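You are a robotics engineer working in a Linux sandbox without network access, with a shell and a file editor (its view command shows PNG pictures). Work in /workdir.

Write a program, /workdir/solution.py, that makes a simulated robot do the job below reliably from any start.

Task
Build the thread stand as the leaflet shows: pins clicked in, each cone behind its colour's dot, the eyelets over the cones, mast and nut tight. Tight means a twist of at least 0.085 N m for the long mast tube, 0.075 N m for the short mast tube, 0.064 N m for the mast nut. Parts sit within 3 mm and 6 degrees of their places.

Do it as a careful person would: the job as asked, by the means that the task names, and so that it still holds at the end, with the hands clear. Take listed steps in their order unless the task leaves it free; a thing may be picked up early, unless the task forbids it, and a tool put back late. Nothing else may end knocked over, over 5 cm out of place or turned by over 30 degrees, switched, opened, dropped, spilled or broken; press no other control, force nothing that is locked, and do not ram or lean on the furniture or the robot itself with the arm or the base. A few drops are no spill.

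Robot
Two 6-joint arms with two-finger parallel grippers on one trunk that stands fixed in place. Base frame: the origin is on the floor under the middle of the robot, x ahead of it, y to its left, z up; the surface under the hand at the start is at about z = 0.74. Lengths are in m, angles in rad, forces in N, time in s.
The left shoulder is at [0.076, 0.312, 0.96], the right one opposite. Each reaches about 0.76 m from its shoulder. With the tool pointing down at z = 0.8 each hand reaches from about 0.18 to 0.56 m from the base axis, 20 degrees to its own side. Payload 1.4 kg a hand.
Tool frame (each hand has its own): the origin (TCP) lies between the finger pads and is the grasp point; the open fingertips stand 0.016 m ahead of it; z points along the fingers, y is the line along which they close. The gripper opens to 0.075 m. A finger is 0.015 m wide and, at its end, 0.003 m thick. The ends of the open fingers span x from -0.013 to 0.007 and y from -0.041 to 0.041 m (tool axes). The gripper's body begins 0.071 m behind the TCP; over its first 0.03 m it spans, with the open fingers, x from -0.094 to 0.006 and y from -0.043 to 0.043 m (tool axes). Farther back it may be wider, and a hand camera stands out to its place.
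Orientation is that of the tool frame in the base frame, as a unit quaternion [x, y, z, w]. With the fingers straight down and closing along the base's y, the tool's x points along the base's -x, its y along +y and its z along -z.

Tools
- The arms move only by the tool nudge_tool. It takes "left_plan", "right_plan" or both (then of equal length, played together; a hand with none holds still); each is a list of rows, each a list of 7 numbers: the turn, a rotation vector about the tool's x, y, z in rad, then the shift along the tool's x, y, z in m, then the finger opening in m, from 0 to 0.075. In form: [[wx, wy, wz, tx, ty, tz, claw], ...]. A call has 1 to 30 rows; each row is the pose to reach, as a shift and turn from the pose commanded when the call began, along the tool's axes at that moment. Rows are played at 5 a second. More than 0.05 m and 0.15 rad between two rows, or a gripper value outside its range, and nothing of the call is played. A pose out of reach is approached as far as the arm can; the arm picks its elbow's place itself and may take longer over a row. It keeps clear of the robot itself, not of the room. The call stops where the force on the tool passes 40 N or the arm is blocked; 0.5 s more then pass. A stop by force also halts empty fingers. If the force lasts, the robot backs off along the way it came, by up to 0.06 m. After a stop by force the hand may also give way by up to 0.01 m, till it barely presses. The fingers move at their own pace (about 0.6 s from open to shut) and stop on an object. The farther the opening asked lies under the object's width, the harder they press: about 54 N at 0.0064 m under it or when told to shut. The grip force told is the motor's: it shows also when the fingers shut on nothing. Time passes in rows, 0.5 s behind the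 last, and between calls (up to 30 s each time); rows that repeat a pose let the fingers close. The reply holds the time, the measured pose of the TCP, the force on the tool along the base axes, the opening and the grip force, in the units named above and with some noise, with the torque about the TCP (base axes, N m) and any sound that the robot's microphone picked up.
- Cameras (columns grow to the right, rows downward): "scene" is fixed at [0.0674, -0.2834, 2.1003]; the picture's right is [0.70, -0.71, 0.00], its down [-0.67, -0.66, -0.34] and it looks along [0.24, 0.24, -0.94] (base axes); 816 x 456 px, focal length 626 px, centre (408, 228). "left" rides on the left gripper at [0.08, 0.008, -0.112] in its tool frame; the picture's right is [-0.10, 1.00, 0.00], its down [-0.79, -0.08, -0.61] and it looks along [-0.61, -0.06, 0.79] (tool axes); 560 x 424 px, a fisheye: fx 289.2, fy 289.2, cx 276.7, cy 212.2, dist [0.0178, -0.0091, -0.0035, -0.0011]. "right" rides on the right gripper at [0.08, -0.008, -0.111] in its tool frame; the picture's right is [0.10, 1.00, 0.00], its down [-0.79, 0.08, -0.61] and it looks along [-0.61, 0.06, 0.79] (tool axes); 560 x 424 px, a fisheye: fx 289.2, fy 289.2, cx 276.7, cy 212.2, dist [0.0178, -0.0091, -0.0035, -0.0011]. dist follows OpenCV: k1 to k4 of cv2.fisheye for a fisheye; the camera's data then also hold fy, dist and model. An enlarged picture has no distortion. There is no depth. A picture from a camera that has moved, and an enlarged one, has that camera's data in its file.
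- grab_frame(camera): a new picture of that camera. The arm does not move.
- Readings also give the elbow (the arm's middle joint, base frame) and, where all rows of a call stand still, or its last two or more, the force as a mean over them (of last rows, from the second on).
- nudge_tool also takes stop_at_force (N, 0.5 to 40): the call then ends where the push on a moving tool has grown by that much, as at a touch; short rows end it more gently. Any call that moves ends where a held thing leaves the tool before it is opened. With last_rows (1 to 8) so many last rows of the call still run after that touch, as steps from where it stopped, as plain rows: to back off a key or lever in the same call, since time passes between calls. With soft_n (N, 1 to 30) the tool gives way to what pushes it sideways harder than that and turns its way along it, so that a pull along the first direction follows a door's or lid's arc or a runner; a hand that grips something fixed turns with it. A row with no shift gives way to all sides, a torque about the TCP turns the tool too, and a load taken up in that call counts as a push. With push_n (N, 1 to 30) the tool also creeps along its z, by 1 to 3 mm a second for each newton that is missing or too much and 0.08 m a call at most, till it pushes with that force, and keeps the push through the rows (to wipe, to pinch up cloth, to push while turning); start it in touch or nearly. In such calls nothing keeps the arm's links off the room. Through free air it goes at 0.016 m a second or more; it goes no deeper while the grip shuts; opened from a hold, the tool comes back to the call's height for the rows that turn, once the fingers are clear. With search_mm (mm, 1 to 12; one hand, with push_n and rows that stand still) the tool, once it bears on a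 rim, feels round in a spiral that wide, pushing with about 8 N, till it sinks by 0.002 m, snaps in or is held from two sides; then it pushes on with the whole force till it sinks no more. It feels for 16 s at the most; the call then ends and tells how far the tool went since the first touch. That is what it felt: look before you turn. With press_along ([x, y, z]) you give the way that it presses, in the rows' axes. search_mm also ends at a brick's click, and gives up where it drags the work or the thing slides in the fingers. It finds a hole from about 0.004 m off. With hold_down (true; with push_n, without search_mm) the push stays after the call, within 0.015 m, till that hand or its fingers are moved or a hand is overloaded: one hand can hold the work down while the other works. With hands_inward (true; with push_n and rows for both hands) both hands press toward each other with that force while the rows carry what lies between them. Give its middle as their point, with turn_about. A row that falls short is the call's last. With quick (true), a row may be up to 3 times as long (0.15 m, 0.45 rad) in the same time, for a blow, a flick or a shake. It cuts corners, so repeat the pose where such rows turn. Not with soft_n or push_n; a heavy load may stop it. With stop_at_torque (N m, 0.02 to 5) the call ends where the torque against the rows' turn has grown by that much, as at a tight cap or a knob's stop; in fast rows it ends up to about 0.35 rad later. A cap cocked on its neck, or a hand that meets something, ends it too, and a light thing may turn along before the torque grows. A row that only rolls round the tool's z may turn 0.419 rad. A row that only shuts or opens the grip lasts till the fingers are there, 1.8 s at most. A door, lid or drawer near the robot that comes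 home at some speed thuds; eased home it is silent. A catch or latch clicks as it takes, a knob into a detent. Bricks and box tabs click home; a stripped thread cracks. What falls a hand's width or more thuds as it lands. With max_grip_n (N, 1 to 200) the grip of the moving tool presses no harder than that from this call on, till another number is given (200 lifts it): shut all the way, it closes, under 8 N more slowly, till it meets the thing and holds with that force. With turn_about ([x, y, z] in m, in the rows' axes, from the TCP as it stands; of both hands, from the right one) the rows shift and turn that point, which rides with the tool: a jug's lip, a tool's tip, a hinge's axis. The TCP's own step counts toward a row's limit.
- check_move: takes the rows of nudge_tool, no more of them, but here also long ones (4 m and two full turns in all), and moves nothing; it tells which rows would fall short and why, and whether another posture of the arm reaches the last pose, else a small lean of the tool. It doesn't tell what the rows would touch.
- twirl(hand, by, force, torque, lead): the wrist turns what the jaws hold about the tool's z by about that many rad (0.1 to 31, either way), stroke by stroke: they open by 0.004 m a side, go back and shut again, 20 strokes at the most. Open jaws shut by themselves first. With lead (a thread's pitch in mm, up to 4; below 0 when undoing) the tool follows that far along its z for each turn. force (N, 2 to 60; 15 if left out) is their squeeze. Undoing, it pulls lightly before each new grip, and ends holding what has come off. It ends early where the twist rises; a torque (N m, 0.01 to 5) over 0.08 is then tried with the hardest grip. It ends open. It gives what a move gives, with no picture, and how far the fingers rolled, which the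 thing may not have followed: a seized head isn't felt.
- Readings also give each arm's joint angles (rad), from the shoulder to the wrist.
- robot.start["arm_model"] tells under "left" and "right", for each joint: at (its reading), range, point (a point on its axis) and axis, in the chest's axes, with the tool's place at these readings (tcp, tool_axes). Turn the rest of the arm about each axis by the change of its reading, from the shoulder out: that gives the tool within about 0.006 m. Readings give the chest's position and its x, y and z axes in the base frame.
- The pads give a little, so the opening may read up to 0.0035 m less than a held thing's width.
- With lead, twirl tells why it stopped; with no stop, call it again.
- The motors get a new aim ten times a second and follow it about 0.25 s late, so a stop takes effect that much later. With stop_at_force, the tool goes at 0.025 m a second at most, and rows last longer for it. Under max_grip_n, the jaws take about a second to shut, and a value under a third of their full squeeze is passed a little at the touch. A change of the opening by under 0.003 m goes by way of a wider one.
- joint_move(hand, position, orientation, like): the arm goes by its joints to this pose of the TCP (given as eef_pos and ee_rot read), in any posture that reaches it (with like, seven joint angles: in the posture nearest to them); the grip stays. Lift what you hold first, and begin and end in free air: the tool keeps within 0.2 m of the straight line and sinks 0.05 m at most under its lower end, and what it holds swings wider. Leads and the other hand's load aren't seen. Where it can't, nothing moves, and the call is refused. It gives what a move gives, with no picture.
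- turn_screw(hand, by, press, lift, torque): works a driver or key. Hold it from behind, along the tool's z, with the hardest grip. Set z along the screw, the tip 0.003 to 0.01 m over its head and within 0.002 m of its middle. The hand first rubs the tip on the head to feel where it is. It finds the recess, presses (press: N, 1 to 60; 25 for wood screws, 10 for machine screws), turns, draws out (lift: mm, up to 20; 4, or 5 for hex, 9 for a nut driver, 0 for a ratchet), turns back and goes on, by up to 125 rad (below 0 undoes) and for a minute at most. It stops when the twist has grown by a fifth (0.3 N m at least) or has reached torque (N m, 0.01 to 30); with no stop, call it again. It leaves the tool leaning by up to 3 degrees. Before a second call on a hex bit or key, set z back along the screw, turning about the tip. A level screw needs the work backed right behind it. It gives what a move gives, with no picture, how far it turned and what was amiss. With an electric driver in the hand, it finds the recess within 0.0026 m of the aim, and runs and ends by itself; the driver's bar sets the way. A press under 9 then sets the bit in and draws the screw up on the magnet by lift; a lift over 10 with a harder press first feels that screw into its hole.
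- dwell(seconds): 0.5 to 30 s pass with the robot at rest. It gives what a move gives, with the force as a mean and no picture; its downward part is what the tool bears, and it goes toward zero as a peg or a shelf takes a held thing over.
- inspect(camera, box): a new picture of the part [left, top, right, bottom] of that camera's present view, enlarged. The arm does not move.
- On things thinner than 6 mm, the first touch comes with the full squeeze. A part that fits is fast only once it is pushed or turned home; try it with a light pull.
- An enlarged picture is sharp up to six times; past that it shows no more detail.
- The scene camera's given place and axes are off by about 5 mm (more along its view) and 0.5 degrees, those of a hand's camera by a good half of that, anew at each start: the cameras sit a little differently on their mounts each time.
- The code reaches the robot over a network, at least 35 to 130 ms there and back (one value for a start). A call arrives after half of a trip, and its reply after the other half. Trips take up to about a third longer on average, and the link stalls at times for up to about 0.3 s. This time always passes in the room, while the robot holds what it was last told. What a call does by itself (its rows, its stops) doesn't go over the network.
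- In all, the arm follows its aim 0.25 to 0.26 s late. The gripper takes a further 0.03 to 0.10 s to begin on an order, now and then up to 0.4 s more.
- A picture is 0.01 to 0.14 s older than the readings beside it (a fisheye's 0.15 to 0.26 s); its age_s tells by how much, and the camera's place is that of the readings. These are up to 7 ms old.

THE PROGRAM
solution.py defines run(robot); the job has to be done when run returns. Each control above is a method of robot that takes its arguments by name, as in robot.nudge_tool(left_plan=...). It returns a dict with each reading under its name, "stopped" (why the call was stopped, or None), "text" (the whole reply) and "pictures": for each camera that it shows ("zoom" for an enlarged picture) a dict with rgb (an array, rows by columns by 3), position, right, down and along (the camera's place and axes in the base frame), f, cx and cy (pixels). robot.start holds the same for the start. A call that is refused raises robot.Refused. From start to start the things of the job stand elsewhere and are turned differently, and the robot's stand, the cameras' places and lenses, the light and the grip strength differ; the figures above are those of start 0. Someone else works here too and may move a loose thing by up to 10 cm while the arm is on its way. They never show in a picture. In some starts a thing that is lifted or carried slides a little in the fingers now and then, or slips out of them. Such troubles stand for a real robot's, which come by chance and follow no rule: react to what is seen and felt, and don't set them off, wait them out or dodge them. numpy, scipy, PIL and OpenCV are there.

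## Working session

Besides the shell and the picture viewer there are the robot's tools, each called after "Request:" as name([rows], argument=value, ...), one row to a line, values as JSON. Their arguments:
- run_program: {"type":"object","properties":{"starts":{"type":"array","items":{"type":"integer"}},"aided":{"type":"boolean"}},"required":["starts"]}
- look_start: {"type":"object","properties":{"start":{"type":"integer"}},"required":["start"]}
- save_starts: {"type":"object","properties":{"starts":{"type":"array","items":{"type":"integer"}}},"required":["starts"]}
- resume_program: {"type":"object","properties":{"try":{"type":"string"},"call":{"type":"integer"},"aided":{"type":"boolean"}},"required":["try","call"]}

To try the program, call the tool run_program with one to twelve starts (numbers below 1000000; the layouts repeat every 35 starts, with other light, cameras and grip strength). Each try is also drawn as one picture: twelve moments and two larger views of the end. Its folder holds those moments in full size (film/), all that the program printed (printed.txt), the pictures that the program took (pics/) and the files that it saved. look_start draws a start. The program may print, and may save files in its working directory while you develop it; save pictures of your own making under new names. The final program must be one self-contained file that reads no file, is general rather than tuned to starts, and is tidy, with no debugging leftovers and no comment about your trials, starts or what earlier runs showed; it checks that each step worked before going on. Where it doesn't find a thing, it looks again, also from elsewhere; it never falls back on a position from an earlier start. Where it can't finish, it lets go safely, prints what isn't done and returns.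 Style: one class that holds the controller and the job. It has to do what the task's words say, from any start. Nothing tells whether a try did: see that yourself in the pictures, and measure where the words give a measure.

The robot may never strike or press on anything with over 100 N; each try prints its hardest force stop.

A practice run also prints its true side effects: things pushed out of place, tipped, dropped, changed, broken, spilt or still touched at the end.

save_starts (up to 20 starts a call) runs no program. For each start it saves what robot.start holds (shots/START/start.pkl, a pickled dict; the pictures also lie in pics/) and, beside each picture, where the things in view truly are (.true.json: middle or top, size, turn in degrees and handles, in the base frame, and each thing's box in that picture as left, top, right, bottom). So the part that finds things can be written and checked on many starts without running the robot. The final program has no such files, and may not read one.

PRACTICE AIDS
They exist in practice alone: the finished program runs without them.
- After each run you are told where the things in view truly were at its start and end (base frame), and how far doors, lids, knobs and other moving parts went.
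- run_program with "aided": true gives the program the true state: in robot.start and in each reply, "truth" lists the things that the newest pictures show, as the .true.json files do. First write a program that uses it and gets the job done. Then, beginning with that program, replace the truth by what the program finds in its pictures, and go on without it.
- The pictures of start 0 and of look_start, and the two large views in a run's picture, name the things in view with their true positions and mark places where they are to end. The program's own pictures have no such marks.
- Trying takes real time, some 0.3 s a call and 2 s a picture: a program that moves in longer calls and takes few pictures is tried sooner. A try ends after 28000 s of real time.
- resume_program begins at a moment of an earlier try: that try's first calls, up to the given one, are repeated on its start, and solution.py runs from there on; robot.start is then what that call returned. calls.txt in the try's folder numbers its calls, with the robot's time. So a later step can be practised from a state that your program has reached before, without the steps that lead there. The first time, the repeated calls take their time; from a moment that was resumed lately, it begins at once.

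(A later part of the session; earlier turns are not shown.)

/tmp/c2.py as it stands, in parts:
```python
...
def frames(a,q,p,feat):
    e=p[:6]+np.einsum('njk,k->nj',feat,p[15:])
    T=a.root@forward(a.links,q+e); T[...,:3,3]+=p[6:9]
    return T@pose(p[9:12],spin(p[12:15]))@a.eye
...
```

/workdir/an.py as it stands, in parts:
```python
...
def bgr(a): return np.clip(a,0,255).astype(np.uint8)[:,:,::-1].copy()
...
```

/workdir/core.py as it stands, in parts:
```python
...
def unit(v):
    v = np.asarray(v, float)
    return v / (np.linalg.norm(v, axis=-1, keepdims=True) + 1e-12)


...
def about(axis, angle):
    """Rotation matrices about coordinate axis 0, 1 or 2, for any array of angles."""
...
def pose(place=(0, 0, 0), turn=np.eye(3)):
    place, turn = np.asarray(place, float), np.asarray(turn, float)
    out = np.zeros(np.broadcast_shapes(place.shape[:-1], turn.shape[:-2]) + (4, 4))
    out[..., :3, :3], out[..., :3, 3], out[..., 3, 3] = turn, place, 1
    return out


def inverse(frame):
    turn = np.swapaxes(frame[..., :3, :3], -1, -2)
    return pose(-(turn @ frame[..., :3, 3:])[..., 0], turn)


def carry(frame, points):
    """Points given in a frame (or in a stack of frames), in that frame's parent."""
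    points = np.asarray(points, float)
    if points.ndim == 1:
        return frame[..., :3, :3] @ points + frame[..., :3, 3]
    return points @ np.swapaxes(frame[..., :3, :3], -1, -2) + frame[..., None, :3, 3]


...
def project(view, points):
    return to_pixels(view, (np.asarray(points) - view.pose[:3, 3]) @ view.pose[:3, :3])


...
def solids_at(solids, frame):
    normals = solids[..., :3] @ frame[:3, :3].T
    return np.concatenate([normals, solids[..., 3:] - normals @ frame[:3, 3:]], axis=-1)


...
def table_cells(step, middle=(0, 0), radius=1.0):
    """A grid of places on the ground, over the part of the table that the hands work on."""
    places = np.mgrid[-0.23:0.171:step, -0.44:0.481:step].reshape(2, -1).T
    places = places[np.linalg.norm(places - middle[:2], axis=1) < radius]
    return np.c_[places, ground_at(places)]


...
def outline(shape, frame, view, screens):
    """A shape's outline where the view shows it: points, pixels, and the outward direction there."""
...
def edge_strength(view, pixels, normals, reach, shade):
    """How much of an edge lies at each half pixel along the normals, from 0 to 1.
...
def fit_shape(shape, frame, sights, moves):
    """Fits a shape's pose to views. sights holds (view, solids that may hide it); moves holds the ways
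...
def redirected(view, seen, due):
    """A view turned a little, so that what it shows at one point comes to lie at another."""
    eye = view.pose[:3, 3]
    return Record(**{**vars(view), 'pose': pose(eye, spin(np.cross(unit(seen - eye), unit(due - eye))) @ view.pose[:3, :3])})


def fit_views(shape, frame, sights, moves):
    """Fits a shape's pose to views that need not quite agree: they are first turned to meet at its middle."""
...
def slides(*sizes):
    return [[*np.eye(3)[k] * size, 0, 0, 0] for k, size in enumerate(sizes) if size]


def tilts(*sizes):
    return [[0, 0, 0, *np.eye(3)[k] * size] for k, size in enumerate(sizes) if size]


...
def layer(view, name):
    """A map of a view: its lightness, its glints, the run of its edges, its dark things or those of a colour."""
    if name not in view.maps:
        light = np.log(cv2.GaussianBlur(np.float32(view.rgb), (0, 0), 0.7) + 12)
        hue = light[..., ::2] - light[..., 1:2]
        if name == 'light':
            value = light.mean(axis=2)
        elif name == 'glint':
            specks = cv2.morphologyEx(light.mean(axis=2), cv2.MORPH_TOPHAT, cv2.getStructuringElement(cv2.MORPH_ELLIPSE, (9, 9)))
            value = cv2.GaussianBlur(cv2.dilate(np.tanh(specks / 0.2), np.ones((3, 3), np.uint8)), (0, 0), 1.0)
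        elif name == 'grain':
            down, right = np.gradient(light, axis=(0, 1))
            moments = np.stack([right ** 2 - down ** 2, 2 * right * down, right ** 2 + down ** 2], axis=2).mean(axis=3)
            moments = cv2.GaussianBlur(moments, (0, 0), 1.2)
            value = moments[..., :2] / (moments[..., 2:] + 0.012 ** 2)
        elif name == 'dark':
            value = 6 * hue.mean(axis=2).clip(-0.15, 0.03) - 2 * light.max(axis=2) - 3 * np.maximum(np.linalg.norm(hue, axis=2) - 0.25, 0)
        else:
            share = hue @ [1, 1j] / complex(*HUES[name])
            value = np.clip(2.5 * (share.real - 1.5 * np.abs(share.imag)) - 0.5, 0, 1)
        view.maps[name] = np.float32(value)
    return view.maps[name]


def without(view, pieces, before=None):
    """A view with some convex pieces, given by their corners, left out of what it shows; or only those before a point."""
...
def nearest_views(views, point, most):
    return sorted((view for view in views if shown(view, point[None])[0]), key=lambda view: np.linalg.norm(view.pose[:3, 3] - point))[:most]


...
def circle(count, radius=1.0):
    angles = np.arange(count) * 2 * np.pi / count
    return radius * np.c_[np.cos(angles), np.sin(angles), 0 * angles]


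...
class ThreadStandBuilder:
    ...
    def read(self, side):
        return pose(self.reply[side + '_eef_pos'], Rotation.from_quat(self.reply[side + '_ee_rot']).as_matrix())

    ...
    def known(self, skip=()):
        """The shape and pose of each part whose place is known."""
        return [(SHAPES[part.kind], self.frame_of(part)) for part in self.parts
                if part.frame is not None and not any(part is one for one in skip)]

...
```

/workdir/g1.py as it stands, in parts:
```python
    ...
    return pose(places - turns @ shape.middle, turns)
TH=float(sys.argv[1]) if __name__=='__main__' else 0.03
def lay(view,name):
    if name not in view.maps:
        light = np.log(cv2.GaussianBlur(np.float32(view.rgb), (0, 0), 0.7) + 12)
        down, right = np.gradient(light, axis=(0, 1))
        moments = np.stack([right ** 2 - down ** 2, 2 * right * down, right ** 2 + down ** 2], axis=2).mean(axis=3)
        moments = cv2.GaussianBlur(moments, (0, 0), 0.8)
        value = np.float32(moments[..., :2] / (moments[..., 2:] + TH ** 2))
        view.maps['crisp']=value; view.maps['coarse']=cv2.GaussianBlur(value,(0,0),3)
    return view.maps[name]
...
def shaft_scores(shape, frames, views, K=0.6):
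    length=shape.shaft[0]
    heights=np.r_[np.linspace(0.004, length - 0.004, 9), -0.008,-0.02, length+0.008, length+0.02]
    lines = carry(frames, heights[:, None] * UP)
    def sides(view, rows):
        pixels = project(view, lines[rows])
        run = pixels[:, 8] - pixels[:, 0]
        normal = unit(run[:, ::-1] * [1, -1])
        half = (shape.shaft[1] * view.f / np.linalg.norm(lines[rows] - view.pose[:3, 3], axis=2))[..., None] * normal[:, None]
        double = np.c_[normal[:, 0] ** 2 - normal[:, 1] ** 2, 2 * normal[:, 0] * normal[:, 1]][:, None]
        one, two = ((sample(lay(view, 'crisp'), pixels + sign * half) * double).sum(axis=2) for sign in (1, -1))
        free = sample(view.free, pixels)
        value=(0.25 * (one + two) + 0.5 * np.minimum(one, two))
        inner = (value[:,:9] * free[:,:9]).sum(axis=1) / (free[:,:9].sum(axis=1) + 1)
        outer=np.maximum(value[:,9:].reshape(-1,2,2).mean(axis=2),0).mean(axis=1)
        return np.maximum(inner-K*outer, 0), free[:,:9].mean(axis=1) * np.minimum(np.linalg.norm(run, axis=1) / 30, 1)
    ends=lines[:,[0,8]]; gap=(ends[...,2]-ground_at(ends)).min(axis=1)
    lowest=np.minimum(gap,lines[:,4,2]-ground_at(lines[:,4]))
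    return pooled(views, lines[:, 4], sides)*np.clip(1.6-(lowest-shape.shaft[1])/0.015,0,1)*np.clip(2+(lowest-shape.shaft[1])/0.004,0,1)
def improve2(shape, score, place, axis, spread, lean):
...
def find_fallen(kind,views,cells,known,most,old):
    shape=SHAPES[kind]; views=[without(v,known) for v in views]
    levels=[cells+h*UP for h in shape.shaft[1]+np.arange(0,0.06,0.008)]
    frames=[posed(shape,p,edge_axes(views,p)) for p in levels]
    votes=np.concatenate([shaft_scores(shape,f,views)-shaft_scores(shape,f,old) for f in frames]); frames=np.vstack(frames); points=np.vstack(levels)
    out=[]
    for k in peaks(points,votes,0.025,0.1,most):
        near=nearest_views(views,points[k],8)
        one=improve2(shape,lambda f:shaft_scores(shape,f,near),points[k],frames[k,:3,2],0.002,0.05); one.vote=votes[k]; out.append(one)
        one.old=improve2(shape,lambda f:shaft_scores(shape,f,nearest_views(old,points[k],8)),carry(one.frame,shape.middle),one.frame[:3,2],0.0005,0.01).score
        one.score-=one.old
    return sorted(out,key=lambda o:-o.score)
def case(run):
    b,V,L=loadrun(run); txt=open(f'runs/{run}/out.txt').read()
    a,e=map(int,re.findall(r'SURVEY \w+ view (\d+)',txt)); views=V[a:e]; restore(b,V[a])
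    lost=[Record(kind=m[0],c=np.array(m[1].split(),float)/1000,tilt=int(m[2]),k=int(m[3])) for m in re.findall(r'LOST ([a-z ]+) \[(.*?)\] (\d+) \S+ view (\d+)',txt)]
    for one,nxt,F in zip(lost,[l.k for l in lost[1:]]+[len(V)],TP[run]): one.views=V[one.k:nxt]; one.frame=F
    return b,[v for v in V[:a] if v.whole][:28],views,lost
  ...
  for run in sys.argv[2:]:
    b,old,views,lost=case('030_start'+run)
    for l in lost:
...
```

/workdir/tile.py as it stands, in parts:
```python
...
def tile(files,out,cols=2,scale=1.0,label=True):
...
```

```bash
cd /workdir; python - <<'E'
s=open('g1.py').read()
s=s.replace("*np.clip(2+(lowest-shape.shaft[1])/0.004,0,1)","*np.clip(2+(lowest-np.where(np.abs(frames[:,2,2])>0.7,0.004,shape.shaft[1]))/0.004,0,1)*np.clip((np.abs(np.abs(frames[:,2,2])-0.66)-0.2)/0.08,0,1)")
s=s.replace("views=[without(v,known) for v in views]\n","views=[without(v,known) for v in views]\n    for v in views: v.free=cv2.erode(v.free,np.ones((5,5),np.uint8))\n")
s=s.replace("cv2.GaussianBlur(moments, (0, 0), 0.8)","cv2.GaussianBlur(moments, (0, 0), 1.2)")
open('g1.py','w').write(s)
E
(python g1.py 0.012 400 403 409 414 421 428 > /tmp/o1.txt 2>&1 &  python g1.py 0.025 400 403 409 414 421 428 > /tmp/o2.txt 2>&1; wait); cat /tmp/o1.txt; echo; cat /tmp/o2.txt
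```

```text
400 long tube 0 | 0.37/0.29 t163 F[ -39 -114 43] | 0.36/0.23 t69 F[ 113 -192 0] | 0.34/0.21 t92 F[ 1 -146 -7] | 0.24/0.22 t71 F[ 6 148 17] 9s
403 pin 98 | 0.54/0.35 t108 TRUE e15 a15 | 0.47/0.31 t104 F[-16 324 -5] | 0.26/0.21 t107 F[ 93 230 6] | 0.21/0.28 t88 F[103 261 -15] 10s
403 pin 92 | 0.56/0.47 t94 TRUE e5 a9 | 0.29/0.18 t89 F[ 15 -41 2] | 0.22/0.25 t92 F[165 -78 -18] | 0.21/0.38 t86 F[ 5 -139 -3] 10s
403 long tube 90 | 0.60/0.55 t88 TRUE e22 a1 | 0.53/0.32 t110 TRUE e34 a29 | 0.39/0.36 t71 F[ 108 -192 7] | 0.32/0.32 t88 F[41 39 9] 8s
409 pin 90 | 0.56/0.50 t91 F[21 32 12] | 0.45/0.45 t86 TRUE e23 a4 | 0.29/0.36 t88 TRUE e19 a8 | 0.18/0.28 t10 F[147 180 19] 10s
409 long tube 90 | 0.55/0.44 t87 TRUE e3 a2 | 0.32/0.31 t95 F[ -7 -144 -4] | 0.29/0.29 t95 F[19 33 18] | 0.12/0.24 t91 F[104 107 -4] 10s
409 short tube 90 | 0.43/0.34 t78 TRUE e38 a34 | 0.36/0.21 t5 F[-28 -98 51] | 0.32/0.25 t73 F[ 6 -134 10] | 0.24/0.20 t17 F[-64 21 39] 9s
414 pin 15 | 0.45/0.45 t88 F[ 78 196 -7] | 0.38/0.30 t92 F[18 46 2] | 0.35/0.27 t12 TRUE e2 a8 | 0.20/0.31 t80 F[ 2 323 -18] 9s
414 long tube 107 | 0.41/0.25 t108 TRUE e3 a1 | 0.41/0.27 t92 F[ 14 141 -11] | 0.28/0.26 t80 F[ 98 -198 7] | 0.27/0.22 t97 F[103 -70 2] 7s
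421 pin 92 | 0.51/0.51 t88 F[ 3 60 2] | 0.35/0.39 t92 F[ 9 -136 -9] | 0.29/0.34 t100 F[-193 118 -11] | 0.28/0.25 t68 F[-8 39 21] 12s
421 short tube 90 | 0.69/0.41 t85 TRUE e20 a7 | 0.58/0.36 t79 TRUE e23 a15 | 0.27/0.26 t88 F[-175 25 -13] | 0.19/0.32 t91 F[-52 -86 -10] 9s
428 pin 0 | 0.17/0.24 t86 F[-187 246 -14] | 0.16/0.22 t92 F[106 269 -18] | 0.16/0.23 t84 F[ 48 321 -22] | 0.15/0.19 t93 F[ 5 143 -10] 11s
428 pin 92 | 0.44/0.23 t89 TRUE e20 a3 | 0.28/0.23 t104 F[44 17 18] | 0.22/0.24 t92 F[106 268 -18] | 0.10/0.26 t110 F[175 155 -7] 8s

400 long tube 0 | 0.28/0.17 t15 F[ -32 -106 70] | 0.22/0.18 t91 F[ 2 -145 -9] | 0.13/0.16 t67 F[-96 2 22] | 0.10/0.16 t110 F[ -44 -113 12] 10s
403 pin 98 | 0.49/0.26 t104 TRUE e10 a6 | 0.34/0.27 t95 F[-17 323 -13] | 0.20/0.18 t87 F[102 260 -15] | 0.13/0.23 t75 F[-60 323 -15] 11s
403 pin 92 | 0.52/0.33 t96 TRUE e3 a9 | 0.27/0.17 t111 F[ 5 10 17] | 0.20/0.27 t94 F[ 8 -137 -2] | 0.18/0.27 t91 F[166 -79 -16] 7s
403 long tube 90 | 0.53/0.48 t91 TRUE e12 a4 | 0.49/0.27 t101 TRUE e27 a18 | 0.38/0.34 t70 F[ 110 -209 -1] | 0.35/0.33 t86 F[-45 42 9] 9s
409 pin 90 | 0.48/0.39 t85 F[21 37 13] | 0.41/0.41 t86 TRUE e23 a4 | 0.31/0.35 t87 TRUE e19 a5 | 0.27/0.23 t88 F[ 60 -32 -7] 12s
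409 long tube 90 | 0.47/0.29 t94 TRUE e14 a8 | 0.33/0.27 t10 F[ -25 -106 69] | 0.19/0.20 t95 F[19 33 19] | 0.17/0.19 t96 F[ 7 -143 -4] 11s
409 short tube 90 | 0.28/0.20 t167 F[-33 -79 24] | 0.26/0.19 t89 F[-87 65 -12] | 0.26/0.18 t88 TRUE e35 a27 | 0.20/0.18 t90 F[-104 -65 -13] 9s
414 pin 15 | 0.34/0.32 t88 F[ 77 197 -7] | 0.28/0.19 t12 TRUE e2 a7 | 0.23/0.22 t103 F[ 11 110 22] | 0.20/0.21 t95 F[ 0 142 -3] 10s
414 long tube 107 | 0.35/0.22 t92 F[ 13 141 -10] | 0.34/0.21 t108 TRUE e3 a1 | 0.22/0.19 t91 F[ 121 -199 -20] | 0.21/0.18 t80 F[ 109 -193 3] 7s
421 pin 92 | 0.35/0.32 t91 F[ 2 55 4] | 0.30/0.25 t90 F[ 8 -136 -6] | 0.26/0.36 t81 TRUE e14 a10 | 0.26/0.31 t85 F[-189 -5 -12] 10s
421 short tube 90 | 0.59/0.48 t85 TRUE e20 a7 | 0.55/0.39 t88 TRUE e6 a1 | 0.46/0.26 t70 TRUE e33 a29 | 0.24/0.25 t88 F[-175 25 -13] 9s
428 pin 0 | 0.17/0.22 t112 F[176 153 -4] | 0.16/0.20 t84 F[ 50 321 -21] | 0.15/0.14 t97 F[-189 270 -5] | 0.13/0.16 t90 F[ 8 142 -8] 9s
428 pin 92 | 0.40/0.39 t87 TRUE e19 a5 | 0.17/0.22 t112 F[176 153 -4] | 0.14/0.19 t93 F[105 264 -18] 8s
```

```bash
cd /workdir; cat > /tmp/t2.py <<'E'
import sys; A=sys.argv[1:]
from g1 import *
def reversed_end(shape,F): return F@pose(shape.shaft[0]*UP,about(0,np.pi))
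def ends_share(shape,F,sights):
    hits=[];ws=[]
    for view,screens in sights:
        f=fit_shape(shape,F,[(view,screens)],slides(0.0007,0.0007,0.0007))
        line=outline(shape,f.frame,view,screens)
        if len(line.points)<5: continue
        run=unit(project(view,line.points+0.001*F[:3,2])-line.pixels); cross=np.abs((run*line.normals).sum(axis=1))>0.5
        st=edge_strength(view,line.pixels,line.normals,6,0); h=st[:,st.shape[1]//2-2:st.shape[1]//2+3].max(axis=1)
        hits.append(h[cross]); ws.append(line.weights[cross])
    if not hits: return 0
    hits,ws=np.concatenate(hits),np.concatenate(ws); return hits@ws/(ws.sum()+1)
for run in A:
    b,old,views,lost=case('030_start'+run)
    for l in lost:
        if not hasattr(SHAPES[l.kind],'shaft') or l.tilt<5: continue
        kind=l.kind; sh=SHAPES[kind]; others=b.known()+[(SHAPES[o.kind],o.frame) for o in lost if o is not l]; known=[carry(frame, piece) for shape, frame in others for piece in shape.pieces]
        scr=np.vstack([solids_at(s.solids,f) for s,f in others]); zs=[(v,scr) for v in l.views if not v.whole]
        if not zs: continue
        done=[]
        for one in find_fallen(kind,views,table_cells(0.005,l.c,0.2),known,8,old)[:4]:
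            m=carry(one.frame,sh.middle)
            if any(np.linalg.norm(m-d)<0.025 for d in done) or np.linalg.norm(m-l.c)>0.1: continue
            done.append(m); t0=time.time()
            F=fit_views(sh,one.frame,zs,slides(0.003,0.003,0.003)+tilts(0.09,0.09,0.09)).frame
            fits=[fit_views(sh,G@pose(s*UP),zs,slides(0.002,0.002,0.002)+tilts(0.03,0.03,0.03)+[[*0.004*F[:3,2],0,0,0]]) for G in (F,reversed_end(sh,F)) for s in np.arange(-0.03,0.031,0.01)]
            es=[ends_share(sh,f.frame,zs) for f in fits]
            k=np.argmax([f.share for f in fits]); k2=np.argmax([f.share+0.5*e for f,e in zip(fits,es)])
            d=lambda k:'e%d a%d sh %.2f ends %.2f'%(1000*np.linalg.norm(carry(fits[k].frame,sh.middle)-l.c),np.arccos(np.clip(fits[k].frame[:3,2]@l.frame[:3,2],-1,1))/DEG,fits[k].share,es[k])
            print(run,kind,l.tilt,'cand %.2f e%d'%(one.score,1000*np.linalg.norm(m-l.c)),'|',d(k),'|',d(k2),'| other way %.2f %.2f'%max((f.share,e) for f,e in zip(fits,es) if f.frame[:3,2]@fits[k2].frame[:3,2]<0),'%.0fs'%(time.time()-t0),flush=True)
E
sed -i 's/else 0.03$/else 0.018/' g1.py; export PYTHONPATH=$PYTHONPATH:/workdir; (python /tmp/t2.py 403 414 428 > /tmp/o1.txt 2>&1 &  python /tmp/t2.py 409 421 > /tmp/o2.txt 2>&1; wait); cat /tmp/o1.txt /tmp/o2.txt
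```

```text
403 pin 98 cand 0.52 e9 | e0 a0 sh 0.61 ends 0.59 | e0 a0 sh 0.61 ends 0.59 | other way 0.55 0.24 13s
403 pin 92 cand 0.54 e4 | e1 a0 sh 0.75 ends 0.45 | e1 a0 sh 0.75 ends 0.45 | other way 0.69 0.34 13s
403 long tube 90 cand 0.57 e12 | e2 a2 sh 0.76 ends 0.57 | e2 a2 sh 0.76 ends 0.57 | other way 0.70 0.37 11s
403 long tube 90 cand 0.45 e42 | e44 a22 sh 0.34 ends 0.16 | e52 a20 sh 0.33 ends 0.22 | other way 0.33 0.22 17s
414 long tube 107 cand 0.37 e3 | e0 a0 sh 0.57 ends 0.61 | e0 a0 sh 0.57 ends 0.61 | other way 0.55 0.50 10s
428 pin 92 cand 0.42 e19 | e13 a0 sh 0.66 ends 0.28 | e13 a0 sh 0.66 ends 0.28 | other way 0.64 0.19 9s
409 pin 90 cand 0.53 e92 | e107 a171 sh 0.45 ends 0.19 | e102 a173 sh 0.44 ends 0.26 | other way 0.44 0.19 9s
409 pin 90 cand 0.44 e23 | e39 a176 sh 0.60 ends 0.36 | e39 a176 sh 0.60 ends 0.36 | other way 0.56 0.25 10s
409 long tube 90 cand 0.51 e26 | e13 a179 sh 0.62 ends 0.41 | e13 a179 sh 0.62 ends 0.41 | other way 0.60 0.36 13s
409 short tube 90 cand 0.35 e38 | e46 a149 sh 0.45 ends 0.17 | e35 a149 sh 0.44 ends 0.21 | other way 0.38 0.23 13s
409 short tube 90 cand 0.27 e78 | e77 a15 sh 0.52 ends 0.21 | e76 a15 sh 0.51 ends 0.31 | other way 0.51 0.14 10s
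421 pin 92 cand 0.42 e70 | e85 a175 sh 0.63 ends 0.30 | e85 a175 sh 0.63 ends 0.30 | other way 0.59 0.33 8s
421 short tube 90 cand 0.64 e20 | e1 a0 sh 0.59 ends 0.63 | e1 a0 sh 0.59 ends 0.63 | other way 0.52 0.50 10s
```

```bash
cd /workdir; cat > /tmp/t2.py <<'E'
import sys; A=sys.argv[1:]
from g1 import *
def reversed_end(shape,F): return F@pose(shape.shaft[0]*UP,about(0,np.pi))
def fit_rod(sh,frame,zs):
    ends=Record(**{**vars(sh),'lengths':sh.lengths*(np.abs(sh.along[:,2])<0.5)})
    line=fit_views(sh,frame,zs,slides(0.003,0.003,0.003)+tilts(0.09,0.09,0.09))
    F=line.frame; mid=carry(F,sh.middle); across=[[*0.002*F[:3,k],0,0,0] for k in (0,1)]
    zs=[(redirected(v,carry(fit_shape(sh,F,[(v,s)],across).frame,sh.middle),mid),s) for v,s in zs]
    fits=[fit_views(ends,G@pose(s*UP),zs,slides(0.0007,0.0007,0.0007)+[[*0.005*F[:3,2],0,0,0]]) for G in (F,reversed_end(sh,F)) for s in np.arange(-0.036,0.037,0.012)]
    return line,fits
for run in A:
    b,old,views,lost=case('030_start'+run)
    for l in lost:
        if not hasattr(SHAPES[l.kind],'shaft') or l.tilt<5: continue
        kind=l.kind; sh=SHAPES[kind]; others=b.known()+[(SHAPES[o.kind],o.frame) for o in lost if o is not l]; known=[carry(frame, piece) for shape, frame in others for piece in shape.pieces]
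        scr=np.vstack([solids_at(s.solids,f) for s,f in others]); zs=[(v,scr) for v in l.views if not v.whole]
        if not zs: continue
        done=[]
        for one in find_fallen(kind,views,table_cells(0.005,l.c,0.2),known,8,old)[:4]:
            m=carry(one.frame,sh.middle)
            if any(np.linalg.norm(m-d)<0.025 for d in done) or np.linalg.norm(m-l.c)>0.1: continue
            done.append(m); t0=time.time(); line,fits=fit_rod(sh,one.frame,zs)
            k=np.argmax([f.share for f in fits]); k2=np.argmax([f.score if hasattr(f,'score') else 0 for f in fits])
            d=lambda k:'e%d a%d ends %.2f seen %d'%(1000*np.linalg.norm(carry(fits[k].frame,sh.middle)-l.c),np.arccos(np.clip(fits[k].frame[:3,2]@l.frame[:3,2],-1,1))/DEG,fits[k].share,fits[k].seen)
            print(run,kind,l.tilt,'cand %.2f e%d line %.2f'%(one.score,1000*np.linalg.norm(m-l.c),line.share),'|',d(k),'|',d(k2),'| other way %.2f'%max(f.share for f in fits if f.frame[:3,2]@fits[k].frame[:3,2]<0),'%.0fs'%(time.time()-t0),flush=True)
E
export PYTHONPATH=$PYTHONPATH:/workdir; (python /tmp/t2.py 403 414 428 > /tmp/o1.txt 2>&1 &  python /tmp/t2.py 409 421 > /tmp/o2.txt 2>&1; wait); cat /tmp/o1.txt /tmp/o2.txt
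```

```text
403 pin 98 cand 0.52 e9 line 0.51 | e7 a0 ends 0.38 seen 48 | e7 a0 ends 0.38 seen 48 | other way 0.28 8s
403 pin 92 cand 0.54 e4 line 0.68 | e1 a0 ends 0.44 seen 38 | e1 a0 ends 0.44 seen 38 | other way 0.29 6s
403 long tube 90 cand 0.57 e12 line 0.72 | e2 a2 ends 0.63 seen 44 | e2 a2 ends 0.63 seen 44 | other way 0.45 7s
403 long tube 90 cand 0.45 e42 line 0.33 | e49 a20 ends 0.29 seen 65 | e49 a20 ends 0.29 seen 65 | other way 0.22 9s
414 long tube 107 cand 0.37 e3 line 0.57 | e1 a0 ends 0.59 seen 73 | e1 a0 ends 0.59 seen 73 | other way 0.56 9s
428 pin 92 cand 0.42 e19 line 0.58 | e7 a0 ends 0.43 seen 44 | e7 a0 ends 0.43 seen 44 | other way 0.28 4s
409 pin 90 cand 0.53 e92 line 0.44 | e128 a173 ends 0.63 seen 7 | e56 a6 ends 0.16 seen 35 | other way 0.26 3s
409 pin 90 cand 0.44 e23 line 0.56 | e39 a176 ends 0.28 seen 11 | e40 a3 ends 0.23 seen 24 | other way 0.27 6s
409 long tube 90 cand 0.51 e26 line 0.56 | e3 a0 ends 0.44 seen 58 | e3 a0 ends 0.44 seen 58 | other way 0.35 7s
409 short tube 90 cand 0.35 e38 line 0.36 | e34 a147 ends 0.30 seen 43 | e34 a147 ends 0.30 seen 43 | other way 0.28 7s
409 short tube 90 cand 0.27 e78 line 0.43 | e76 a16 ends 0.37 seen 38 | e76 a16 ends 0.35 seen 37 | other way 0.26 7s
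421 pin 92 cand 0.42 e70 line 0.39 | e80 a176 ends 0.31 seen 22 | e77 a3 ends 0.28 seen 27 | other way 0.30 7s
421 short tube 90 cand 0.64 e20 line 0.50 | e2 a0 ends 0.55 seen 45 | e2 a0 ends 0.55 seen 45 | other way 0.45 6s
```

```bash
cd /workdir; cat > /tmp/t3.py <<'E'
from g1 import *
ims=[]
for run,kind,tilt in (('403','pin',98),('428','pin',92),('409','pin',90),('414','long tube',107)):
    b,old,views,lost=case('030_start'+run); l=[l for l in lost if l.kind==kind and l.tilt==tilt][0]; sh=SHAPES[kind]
    ends=Record(**{**vars(sh),'lengths':sh.lengths*(np.abs(sh.along[:,2])<0.5)})
    for v in l.views:
        if not v.whole:
            F=fit_shape(sh,l.frame,[(v,[])],slides(0.001,0.001,0.001)).frame
            im=bgr(255*(v.rgb/255)**0.8); ln=outline(ends,F,v,[])
            for q in ln.pixels[ln.weights>0]: cv2.circle(im,tuple(np.rint(q*16).astype(int)),10,(0,0,255),-1,cv2.LINE_AA,4)
            s=480/max(im.shape[:2]); ims.append(cv2.resize(im,None,fx=s,fy=s,interpolation=cv2.INTER_AREA)); print(v.rgb.shape,round(v.f))
tile(ims,'/tmp/o.png',3)
E
PYTHONPATH=$PYTHONPATH:/workdir python /tmp/t3.py | tr '\n' ' '
```

```text
(560, 560, 3) 793 (560, 560, 3) 979 (560, 560, 3) 808 (560, 560, 3) 828 (560, 560, 3) 827 (560, 560, 3) 982 (560, 560, 3) 853 (560, 560, 3) 973 (560, 560, 3) 975 (560, 560, 3) 825 (560, 560, 3) 984 (560, 560, 3) 986 
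```

View /tmp/o.png

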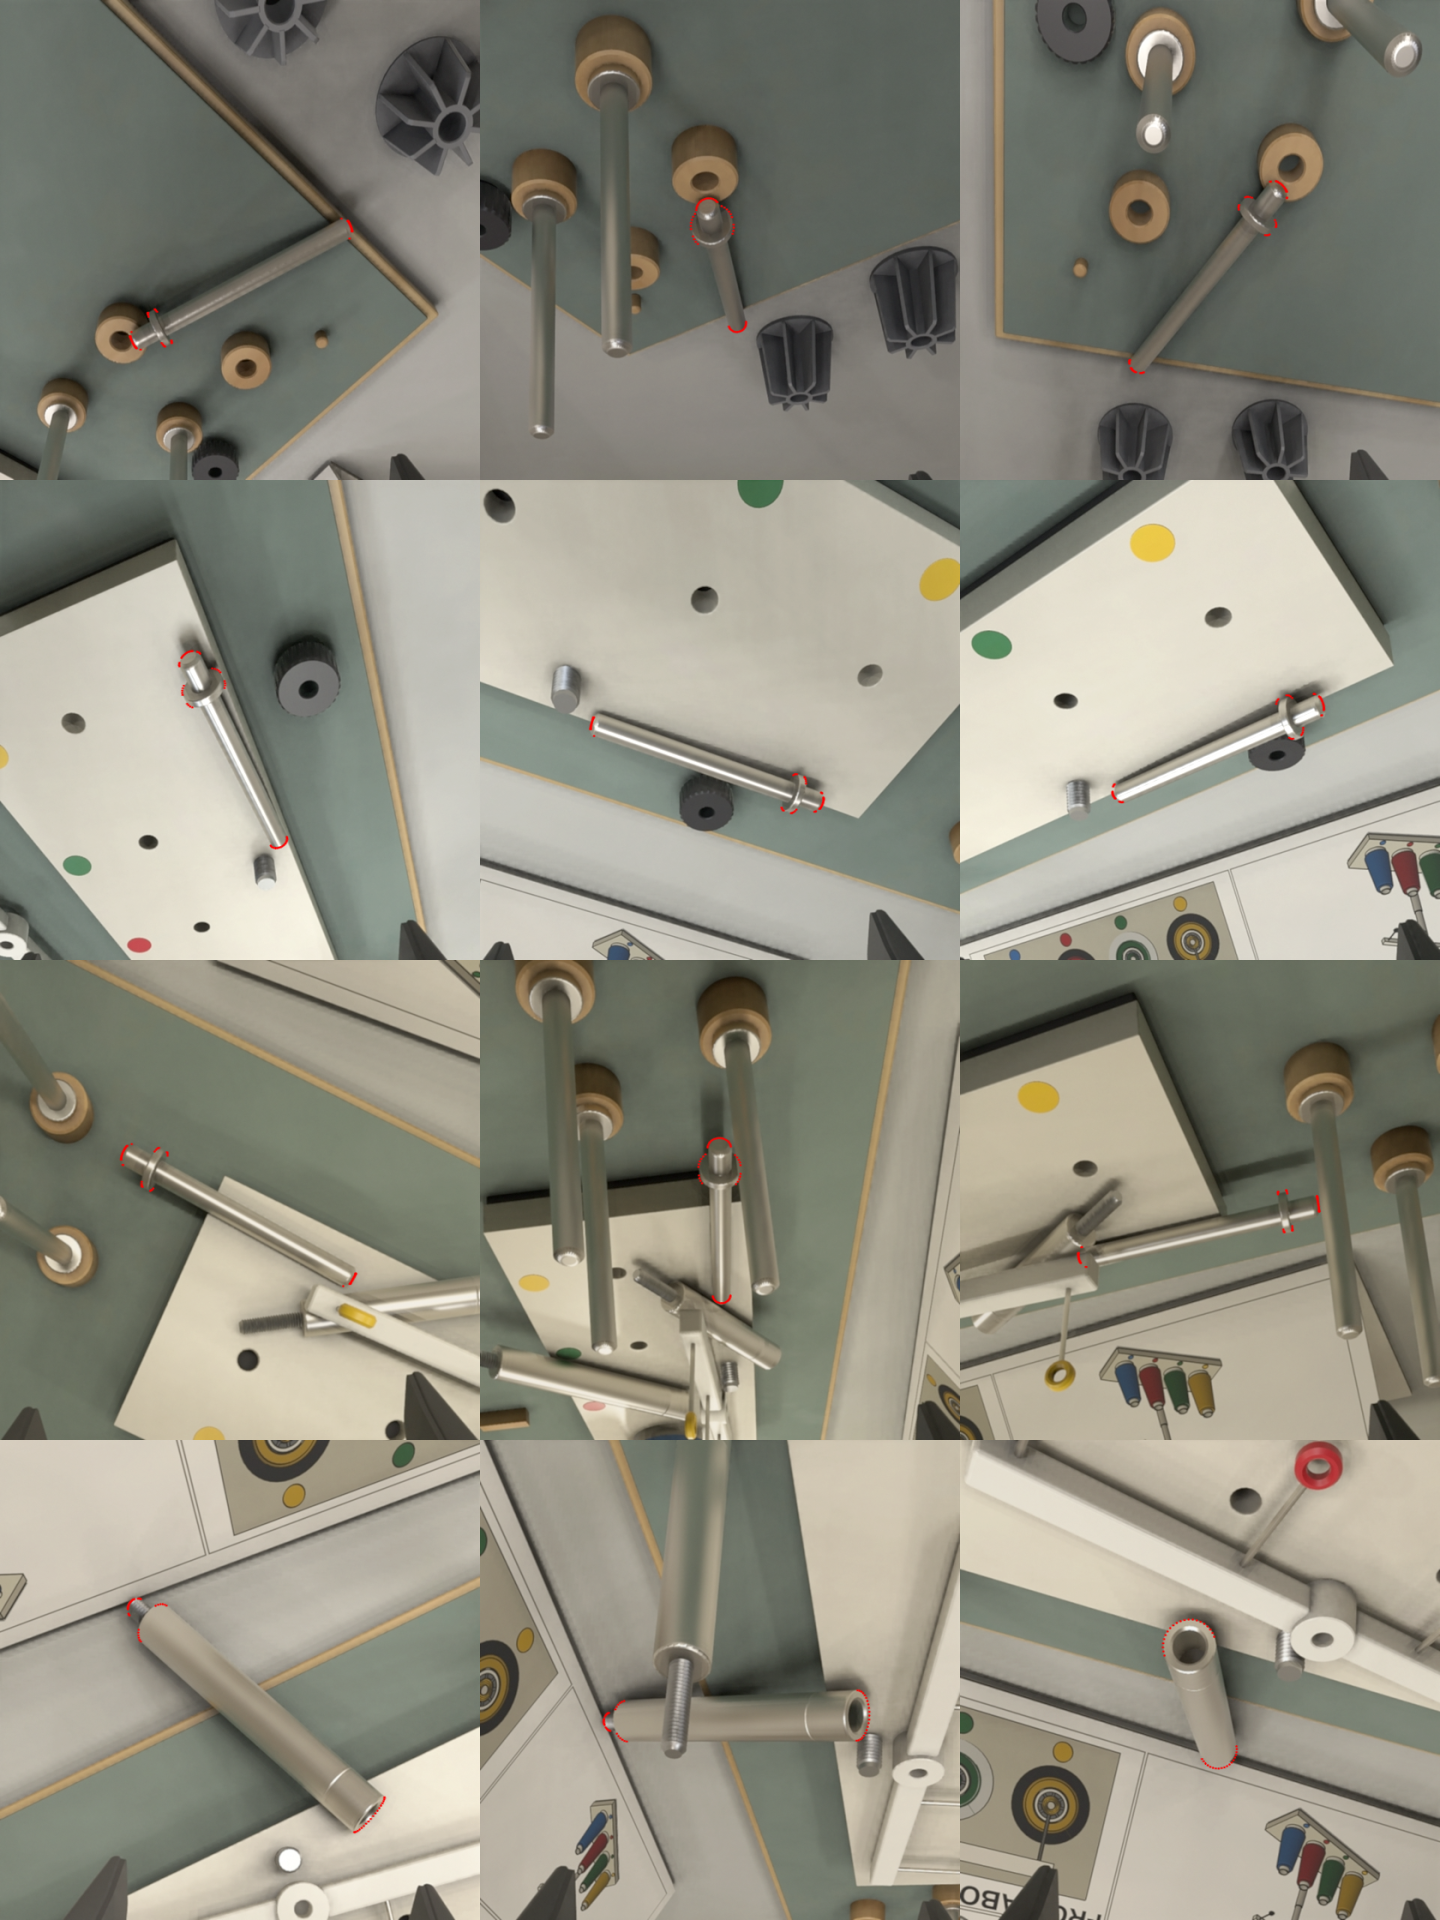

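```bash
cd /workdir; cat > /tmp/t2.py <<'E'
import sys; A=sys.argv[1:]
from g1 import *
from scipy.ndimage import maximum_filter1d
def fit_rod(shape,frame,sights):
    frame=fit_views(shape,frame,sights,slides(0.003,0.003,0.003)+tilts(0.09,0.09,0.09)).frame
    ways=pose([[0,0,0],[0,0,shape.shaft[0]]],about(0,[0,np.pi])); steps=np.arange(-40,41)[:,None]*UP/1000
    scores,total=np.zeros((2,len(steps))),np.full((2,1),10.0)
    for view,screens in sights:
        seen=fit_shape(shape,frame,[(view,screens)],[[*0.0015*frame[:3,k],0,0,0] for k in (0,1)]).frame
        for k,way in enumerate(seen@ways):
            line=outline(shape,way,view,screens); z=carry(inverse(way),line.points)[:,2]
            ends=(z<0.015)|(z>shape.shaft[0]-0.003)
            if ends.any():
                pixels=project(view,line.points[ends]+(steps@way[:3,:3].T)[:,None])
                hits=edge_strength(view,pixels.reshape(-1,2),np.tile(line.normals[ends],(len(steps),1)),4,0)[:,6:11].max(axis=1).reshape(len(steps),-1)
                run=unit(project(view,line.points[ends]+0.001*way[:3,2])-line.pixels[ends]); w=line.weights[ends]*(W+np.abs((run*line.normals[ends]).sum(axis=1)))
                scores[k]+=maximum_filter1d(hits@w,3); total[k]+=w.sum()
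    scores/=total; k,j=np.unravel_index(scores.argmax(),scores.shape)
    F=frame@ways[k]@pose(steps[j])
    fit=fit_views(shape,F,sights,slides(0.001,0.001,0.001)+tilts(0.02,0.02,0.02))
    far=np.abs(np.arange(len(steps))-j)>5
    return fit,scores[k,j],scores[k,far].max(),scores[1-k].max()
for run in A:
    b,old,views,lost=case('030_start'+run)
    for l in lost:
        if not hasattr(SHAPES[l.kind],'shaft') or l.tilt<5: continue
        kind=l.kind; sh=SHAPES[kind]; others=b.known()+[(SHAPES[o.kind],o.frame) for o in lost if o is not l]; known=[carry(frame, piece) for shape, frame in others for piece in shape.pieces]
        scr=np.vstack([solids_at(s.solids,f) for s,f in others]); zs=[(v,scr) for v in l.views if not v.whole]
        if not zs: continue
        done=[]
        for one in find_fallen(kind,views,table_cells(0.005,l.c,0.2),known,8,old)[:4]:
            m=carry(one.frame,sh.middle)
            if any(np.linalg.norm(m-d)<0.025 for d in done) or np.linalg.norm(m-l.c)>0.1: continue
            done.append(m); t0=time.time(); s=''
            for W in (0.15,0.5):
                fit,*sc=fit_rod(sh,one.frame,zs)
                s+=' | e%d a%d share %.2f ends %.2f next %.2f other %.2f'%(1000*np.linalg.norm(carry(fit.frame,sh.middle)-l.c),np.arccos(np.clip(fit.frame[:3,2]@l.frame[:3,2],-1,1))/DEG,fit.share,*sc)
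            print(run,kind,l.tilt,'cand %.2f e%d'%(one.score,1000*np.linalg.norm(m-l.c)),s,flush=True)
E
export PYTHONPATH=$PYTHONPATH:/workdir; (python /tmp/t2.py 403 414 428 > /tmp/o1.txt 2>&1 &  python /tmp/t2.py 409 421 > /tmp/o2.txt 2>&1; wait); cat /tmp/o1.txt /tmp/o2.txt
```

```text
403 pin 98 cand 0.52 e9  | e10 a0 share 0.55 ends 0.27 next 0.27 other 0.24 | e1 a0 share 0.59 ends 0.30 next 0.29 other 0.26
403 pin 92 cand 0.54 e4  | e1 a0 share 0.75 ends 0.37 next 0.28 other 0.28 | e1 a0 share 0.75 ends 0.37 next 0.29 other 0.28
403 long tube 90 cand 0.57 e12  | e2 a2 share 0.75 ends 0.49 next 0.27 other 0.34 | e2 a2 share 0.75 ends 0.54 next 0.34 other 0.38
403 long tube 90 cand 0.45 e42  | e59 a21 share 0.25 ends 0.21 next 0.21 other 0.17 | e51 a20 share 0.30 ends 0.25 next 0.24 other 0.18
414 long tube 107 cand 0.37 e3  | e0 a0 share 0.57 ends 0.54 next 0.30 other 0.46 | e0 a0 share 0.57 ends 0.57 next 0.33 other 0.49
428 pin 92 cand 0.42 e19  | e10 a0 share 0.62 ends 0.35 next 0.28 other 0.27 | e10 a0 share 0.62 ends 0.40 next 0.32 other 0.31
409 pin 90 cand 0.53 e92  | e129 a172 share 0.26 ends 0.20 next 0.17 other 0.20 | e97 a9 share 0.34 ends 0.23 next 0.22 other 0.22
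409 pin 90 cand 0.44 e23  | e39 a176 share 0.60 ends 0.20 next 0.18 other 0.20 | e39 a176 share 0.60 ends 0.25 next 0.24 other 0.25
409 long tube 90 cand 0.51 e26  | e13 a179 share 0.61 ends 0.38 next 0.18 other 0.25 | e13 a179 share 0.61 ends 0.41 next 0.25 other 0.30
409 short tube 90 cand 0.35 e38  | e26 a31 share 0.30 ends 0.25 next 0.19 other 0.24 | e26 a31 share 0.30 ends 0.27 next 0.22 other 0.27
409 short tube 90 cand 0.27 e78  | e77 a16 share 0.52 ends 0.31 next 0.25 other 0.20 | e77 a16 share 0.52 ends 0.35 next 0.29 other 0.24
421 pin 92 cand 0.42 e70  | e79 a3 share 0.41 ends 0.21 next 0.14 other 0.20 | e79 a3 share 0.41 ends 0.23 next 0.16 other 0.21
421 short tube 90 cand 0.64 e20  | e1 a0 share 0.59 ends 0.45 next 0.26 other 0.38 | e1 a0 share 0.59 ends 0.50 next 0.29 other 0.40
```

```bash
cd /workdir; cat >> /tmp/t2.py <<'E'
E
sed -i 's|^    far=np.abs|    print("   line",mm(carry(inverse(l.frame),carry(frame,shape.middle))-shape.middle),(l.frame[:3,:3].T@frame[:3,2]).round(2),"scan",mm(carry(inverse(l.frame),carry(F,shape.middle))-shape.middle),"final",mm(carry(inverse(l.frame),carry(fit.frame,shape.middle))-shape.middle))\n    far=np.abs|; s/for W in (0.15,0.5)/for W in (0.5,)/' /tmp/t2.py; export PYTHONPATH=$PYTHONPATH:/workdir; (python /tmp/t2.py 403 428 > /tmp/o1.txt 2>&1 &  python /tmp/t2.py 409  > /tmp/o2.txt 2>&1; wait); cat /tmp/o1.txt /tmp/o2.txt
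```

```text
   line [-4.8  2.4 -9. ] [-0.  0.  1.] scan [-4.8  2.4 -2. ] final [-2.5  1.3  0.3]
403 pin 98 cand 0.52 e9  | e1 a0 share 0.59 ends 0.30 next 0.29 other 0.26
   line [0.7 0.6 0.5] [-0. -0. -1.] scan [ 0.7  0.6 -0.5] final [-0.3 -0.1 -0.4]
403 pin 92 cand 0.54 e4  | e1 a0 share 0.75 ends 0.37 next 0.29 other 0.28
   line [  3.8   3.3 -13.1] [-0.04 -0.03 -1.  ] scan [ 4.3  3.8 -0.1] final [ 4.7  4.  -0.4]
403 long tube 90 cand 0.57 e12  | e2 a2 share 0.75 ends 0.54 next 0.34 other 0.38
   line [ 31.5  34.2 -17.2] [-0.25 -0.26 -0.93] scan [37.2 40.2  4.3] final [38.6 40.1  5. ]
403 long tube 90 cand 0.45 e42  | e51 a20 share 0.30 ends 0.25 next 0.24 other 0.18
   line [-9.5 -3.2 13. ] [-0.01 -0.    1.  ] scan [-9.4 -3.1  5. ] final [-6.7 -2.9  5.1]
428 pin 92 cand 0.42 e19  | e10 a0 share 0.62 ends 0.40 next 0.32 other 0.31
   line [ 0.2 18.  92.6] [0.09 0.08 0.99] scan [ 0.6 18.4 97.6] final [-0.3 17.9 97.5]
409 pin 90 cand 0.53 e92  | e97 a9 share 0.34 ends 0.23 next 0.22 other 0.22
   line [-10.1 -14.4   3.5] [ 0.03  0.06 -1.  ] scan [-11.2 -16.3  35.4] final [ -8.8 -12.8  36. ]
409 pin 90 cand 0.44 e23  | e39 a176 share 0.60 ends 0.25 next 0.24 other 0.25
   line [ -3.9  -0.2 -21.4] [0. 0. 1.] scan [ -3.9  -0.2 -10.4] final [ -1.9   0.1 -10.6]
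409 long tube 90 cand 0.51 e26  | e13 a179 share 0.61 ends 0.41 next 0.25 other 0.30
   line [ 12.4 -31.3 -20.6] [-0.04 -0.54 -0.84] scan [ 13.  -23.2  -8. ] final [ 10.5 -23.6  -8.4]
409 short tube 90 cand 0.35 e38  | e26 a31 share 0.30 ends 0.27 next 0.22 other 0.27
   line [ 13.4 -78.   12.5] [ 0.01 -0.28  0.96] scan [ 13.3 -75.2   2.9] final [ 14.  -77.    3.2]
409 short tube 90 cand 0.27 e78  | e77 a16 share 0.52 ends 0.35 next 0.29 other 0.24
```

```bash
cd /workdir; python - <<'E'
s=open('/tmp/t2.py').read()
s=s.replace("    frame=fit_views(shape,frame,sights,slides(0.003,0.003,0.003)+tilts(0.09,0.09,0.09)).frame\n",
"""    for size in (1,0.5): frame=fit_shape(shape,frame,ws,size*np.array(slides(0.005,0.005,0.005)+tilts(0.09,0.09,0.09))).frame
""")
s=s.replace("        if not zs: continue\n","        if not zs: continue\n        ws=[(v,scr) for v in l.views if v.whole]+[(v,scr) for v in nearest_views(views,l.c,NV)]\n")
s=s.replace("A=sys.argv[1:]","A=sys.argv[2:]; NV=int(sys.argv[1])").replace('    print("   line"','    0 and print("   line"')
open('/tmp/t2.py','w').write(s)
E
export PYTHONPATH=$PYTHONPATH:/workdir; (python /tmp/t2.py 0 403 409 414 421 428 > /tmp/o1.txt 2>&1 &  python /tmp/t2.py 4 403 409 414 421 428  > /tmp/o2.txt 2>&1; wait); cat /tmp/o1.txt; echo; cat /tmp/o2.txt
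```

```text
403 pin 98 cand 0.52 e9  | e1 a0 share 0.68 ends 0.48 next 0.26 other 0.36
403 pin 92 cand 0.54 e4  | e2 a0 share 0.63 ends 0.29 next 0.26 other 0.24
403 long tube 90 cand 0.57 e12  | e3 a2 share 0.77 ends 0.34 next 0.28 other 0.27
403 long tube 90 cand 0.45 e42  | e28 a12 share 0.43 ends 0.25 next 0.24 other 0.19
409 pin 90 cand 0.53 e92  | e93 a5 share 0.58 ends 0.30 next 0.26 other 0.27
409 pin 90 cand 0.44 e23  | e38 a176 share 0.62 ends 0.27 next 0.24 other 0.26
409 long tube 90 cand 0.51 e26  | e14 a179 share 0.56 ends 0.38 next 0.24 other 0.32
409 short tube 90 cand 0.35 e38  | e28 a143 share 0.26 ends 0.27 next 0.24 other 0.24
409 short tube 90 cand 0.27 e78  | e80 a165 share 0.55 ends 0.21 next 0.14 other 0.18
414 long tube 107 cand 0.37 e3  | e0 a0 share 0.57 ends 0.48 next 0.33 other 0.40
421 pin 92 cand 0.42 e70  | e87 a176 share 0.69 ends 0.31 next 0.29 other 0.30
421 short tube 90 cand 0.64 e20  | e1 a0 share 0.59 ends 0.49 next 0.28 other 0.38
428 pin 92 cand 0.42 e19  | e8 a0 share 0.58 ends 0.36 next 0.32 other 0.30

403 pin 98 cand 0.52 e9  | e1 a0 share 0.68 ends 0.51 next 0.22 other 0.36
403 pin 92 cand 0.54 e4  | e2 a0 share 0.62 ends 0.49 next 0.30 other 0.36
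403 long tube 90 cand 0.57 e12  | e2 a2 share 0.74 ends 0.44 next 0.34 other 0.35
403 long tube 90 cand 0.45 e42  | e39 a28 share 0.33 ends 0.24 next 0.22 other 0.20
409 pin 90 cand 0.53 e92  | e99 a174 share 0.47 ends 0.35 next 0.32 other 0.28
409 pin 90 cand 0.44 e23  | e39 a3 share 0.58 ends 0.26 next 0.25 other 0.22
409 long tube 90 cand 0.51 e26  | e14 a179 share 0.55 ends 0.36 next 0.25 other 0.29
409 short tube 90 cand 0.35 e38  | e32 a144 share 0.32 ends 0.26 next 0.26 other 0.26
409 short tube 90 cand 0.27 e78  | e83 a163 share 0.68 ends 0.24 next 0.15 other 0.16
414 long tube 107 cand 0.37 e3  | e0 a0 share 0.57 ends 0.46 next 0.30 other 0.38
421 pin 92 cand 0.42 e70  | e84 a2 share 0.39 ends 0.31 next 0.28 other 0.28
421 short tube 90 cand 0.64 e20  | e1 a0 share 0.59 ends 0.38 next 0.24 other 0.32
428 pin 92 cand 0.42 e19  | e12 a0 share 0.55 ends 0.34 next 0.31 other 0.24
```

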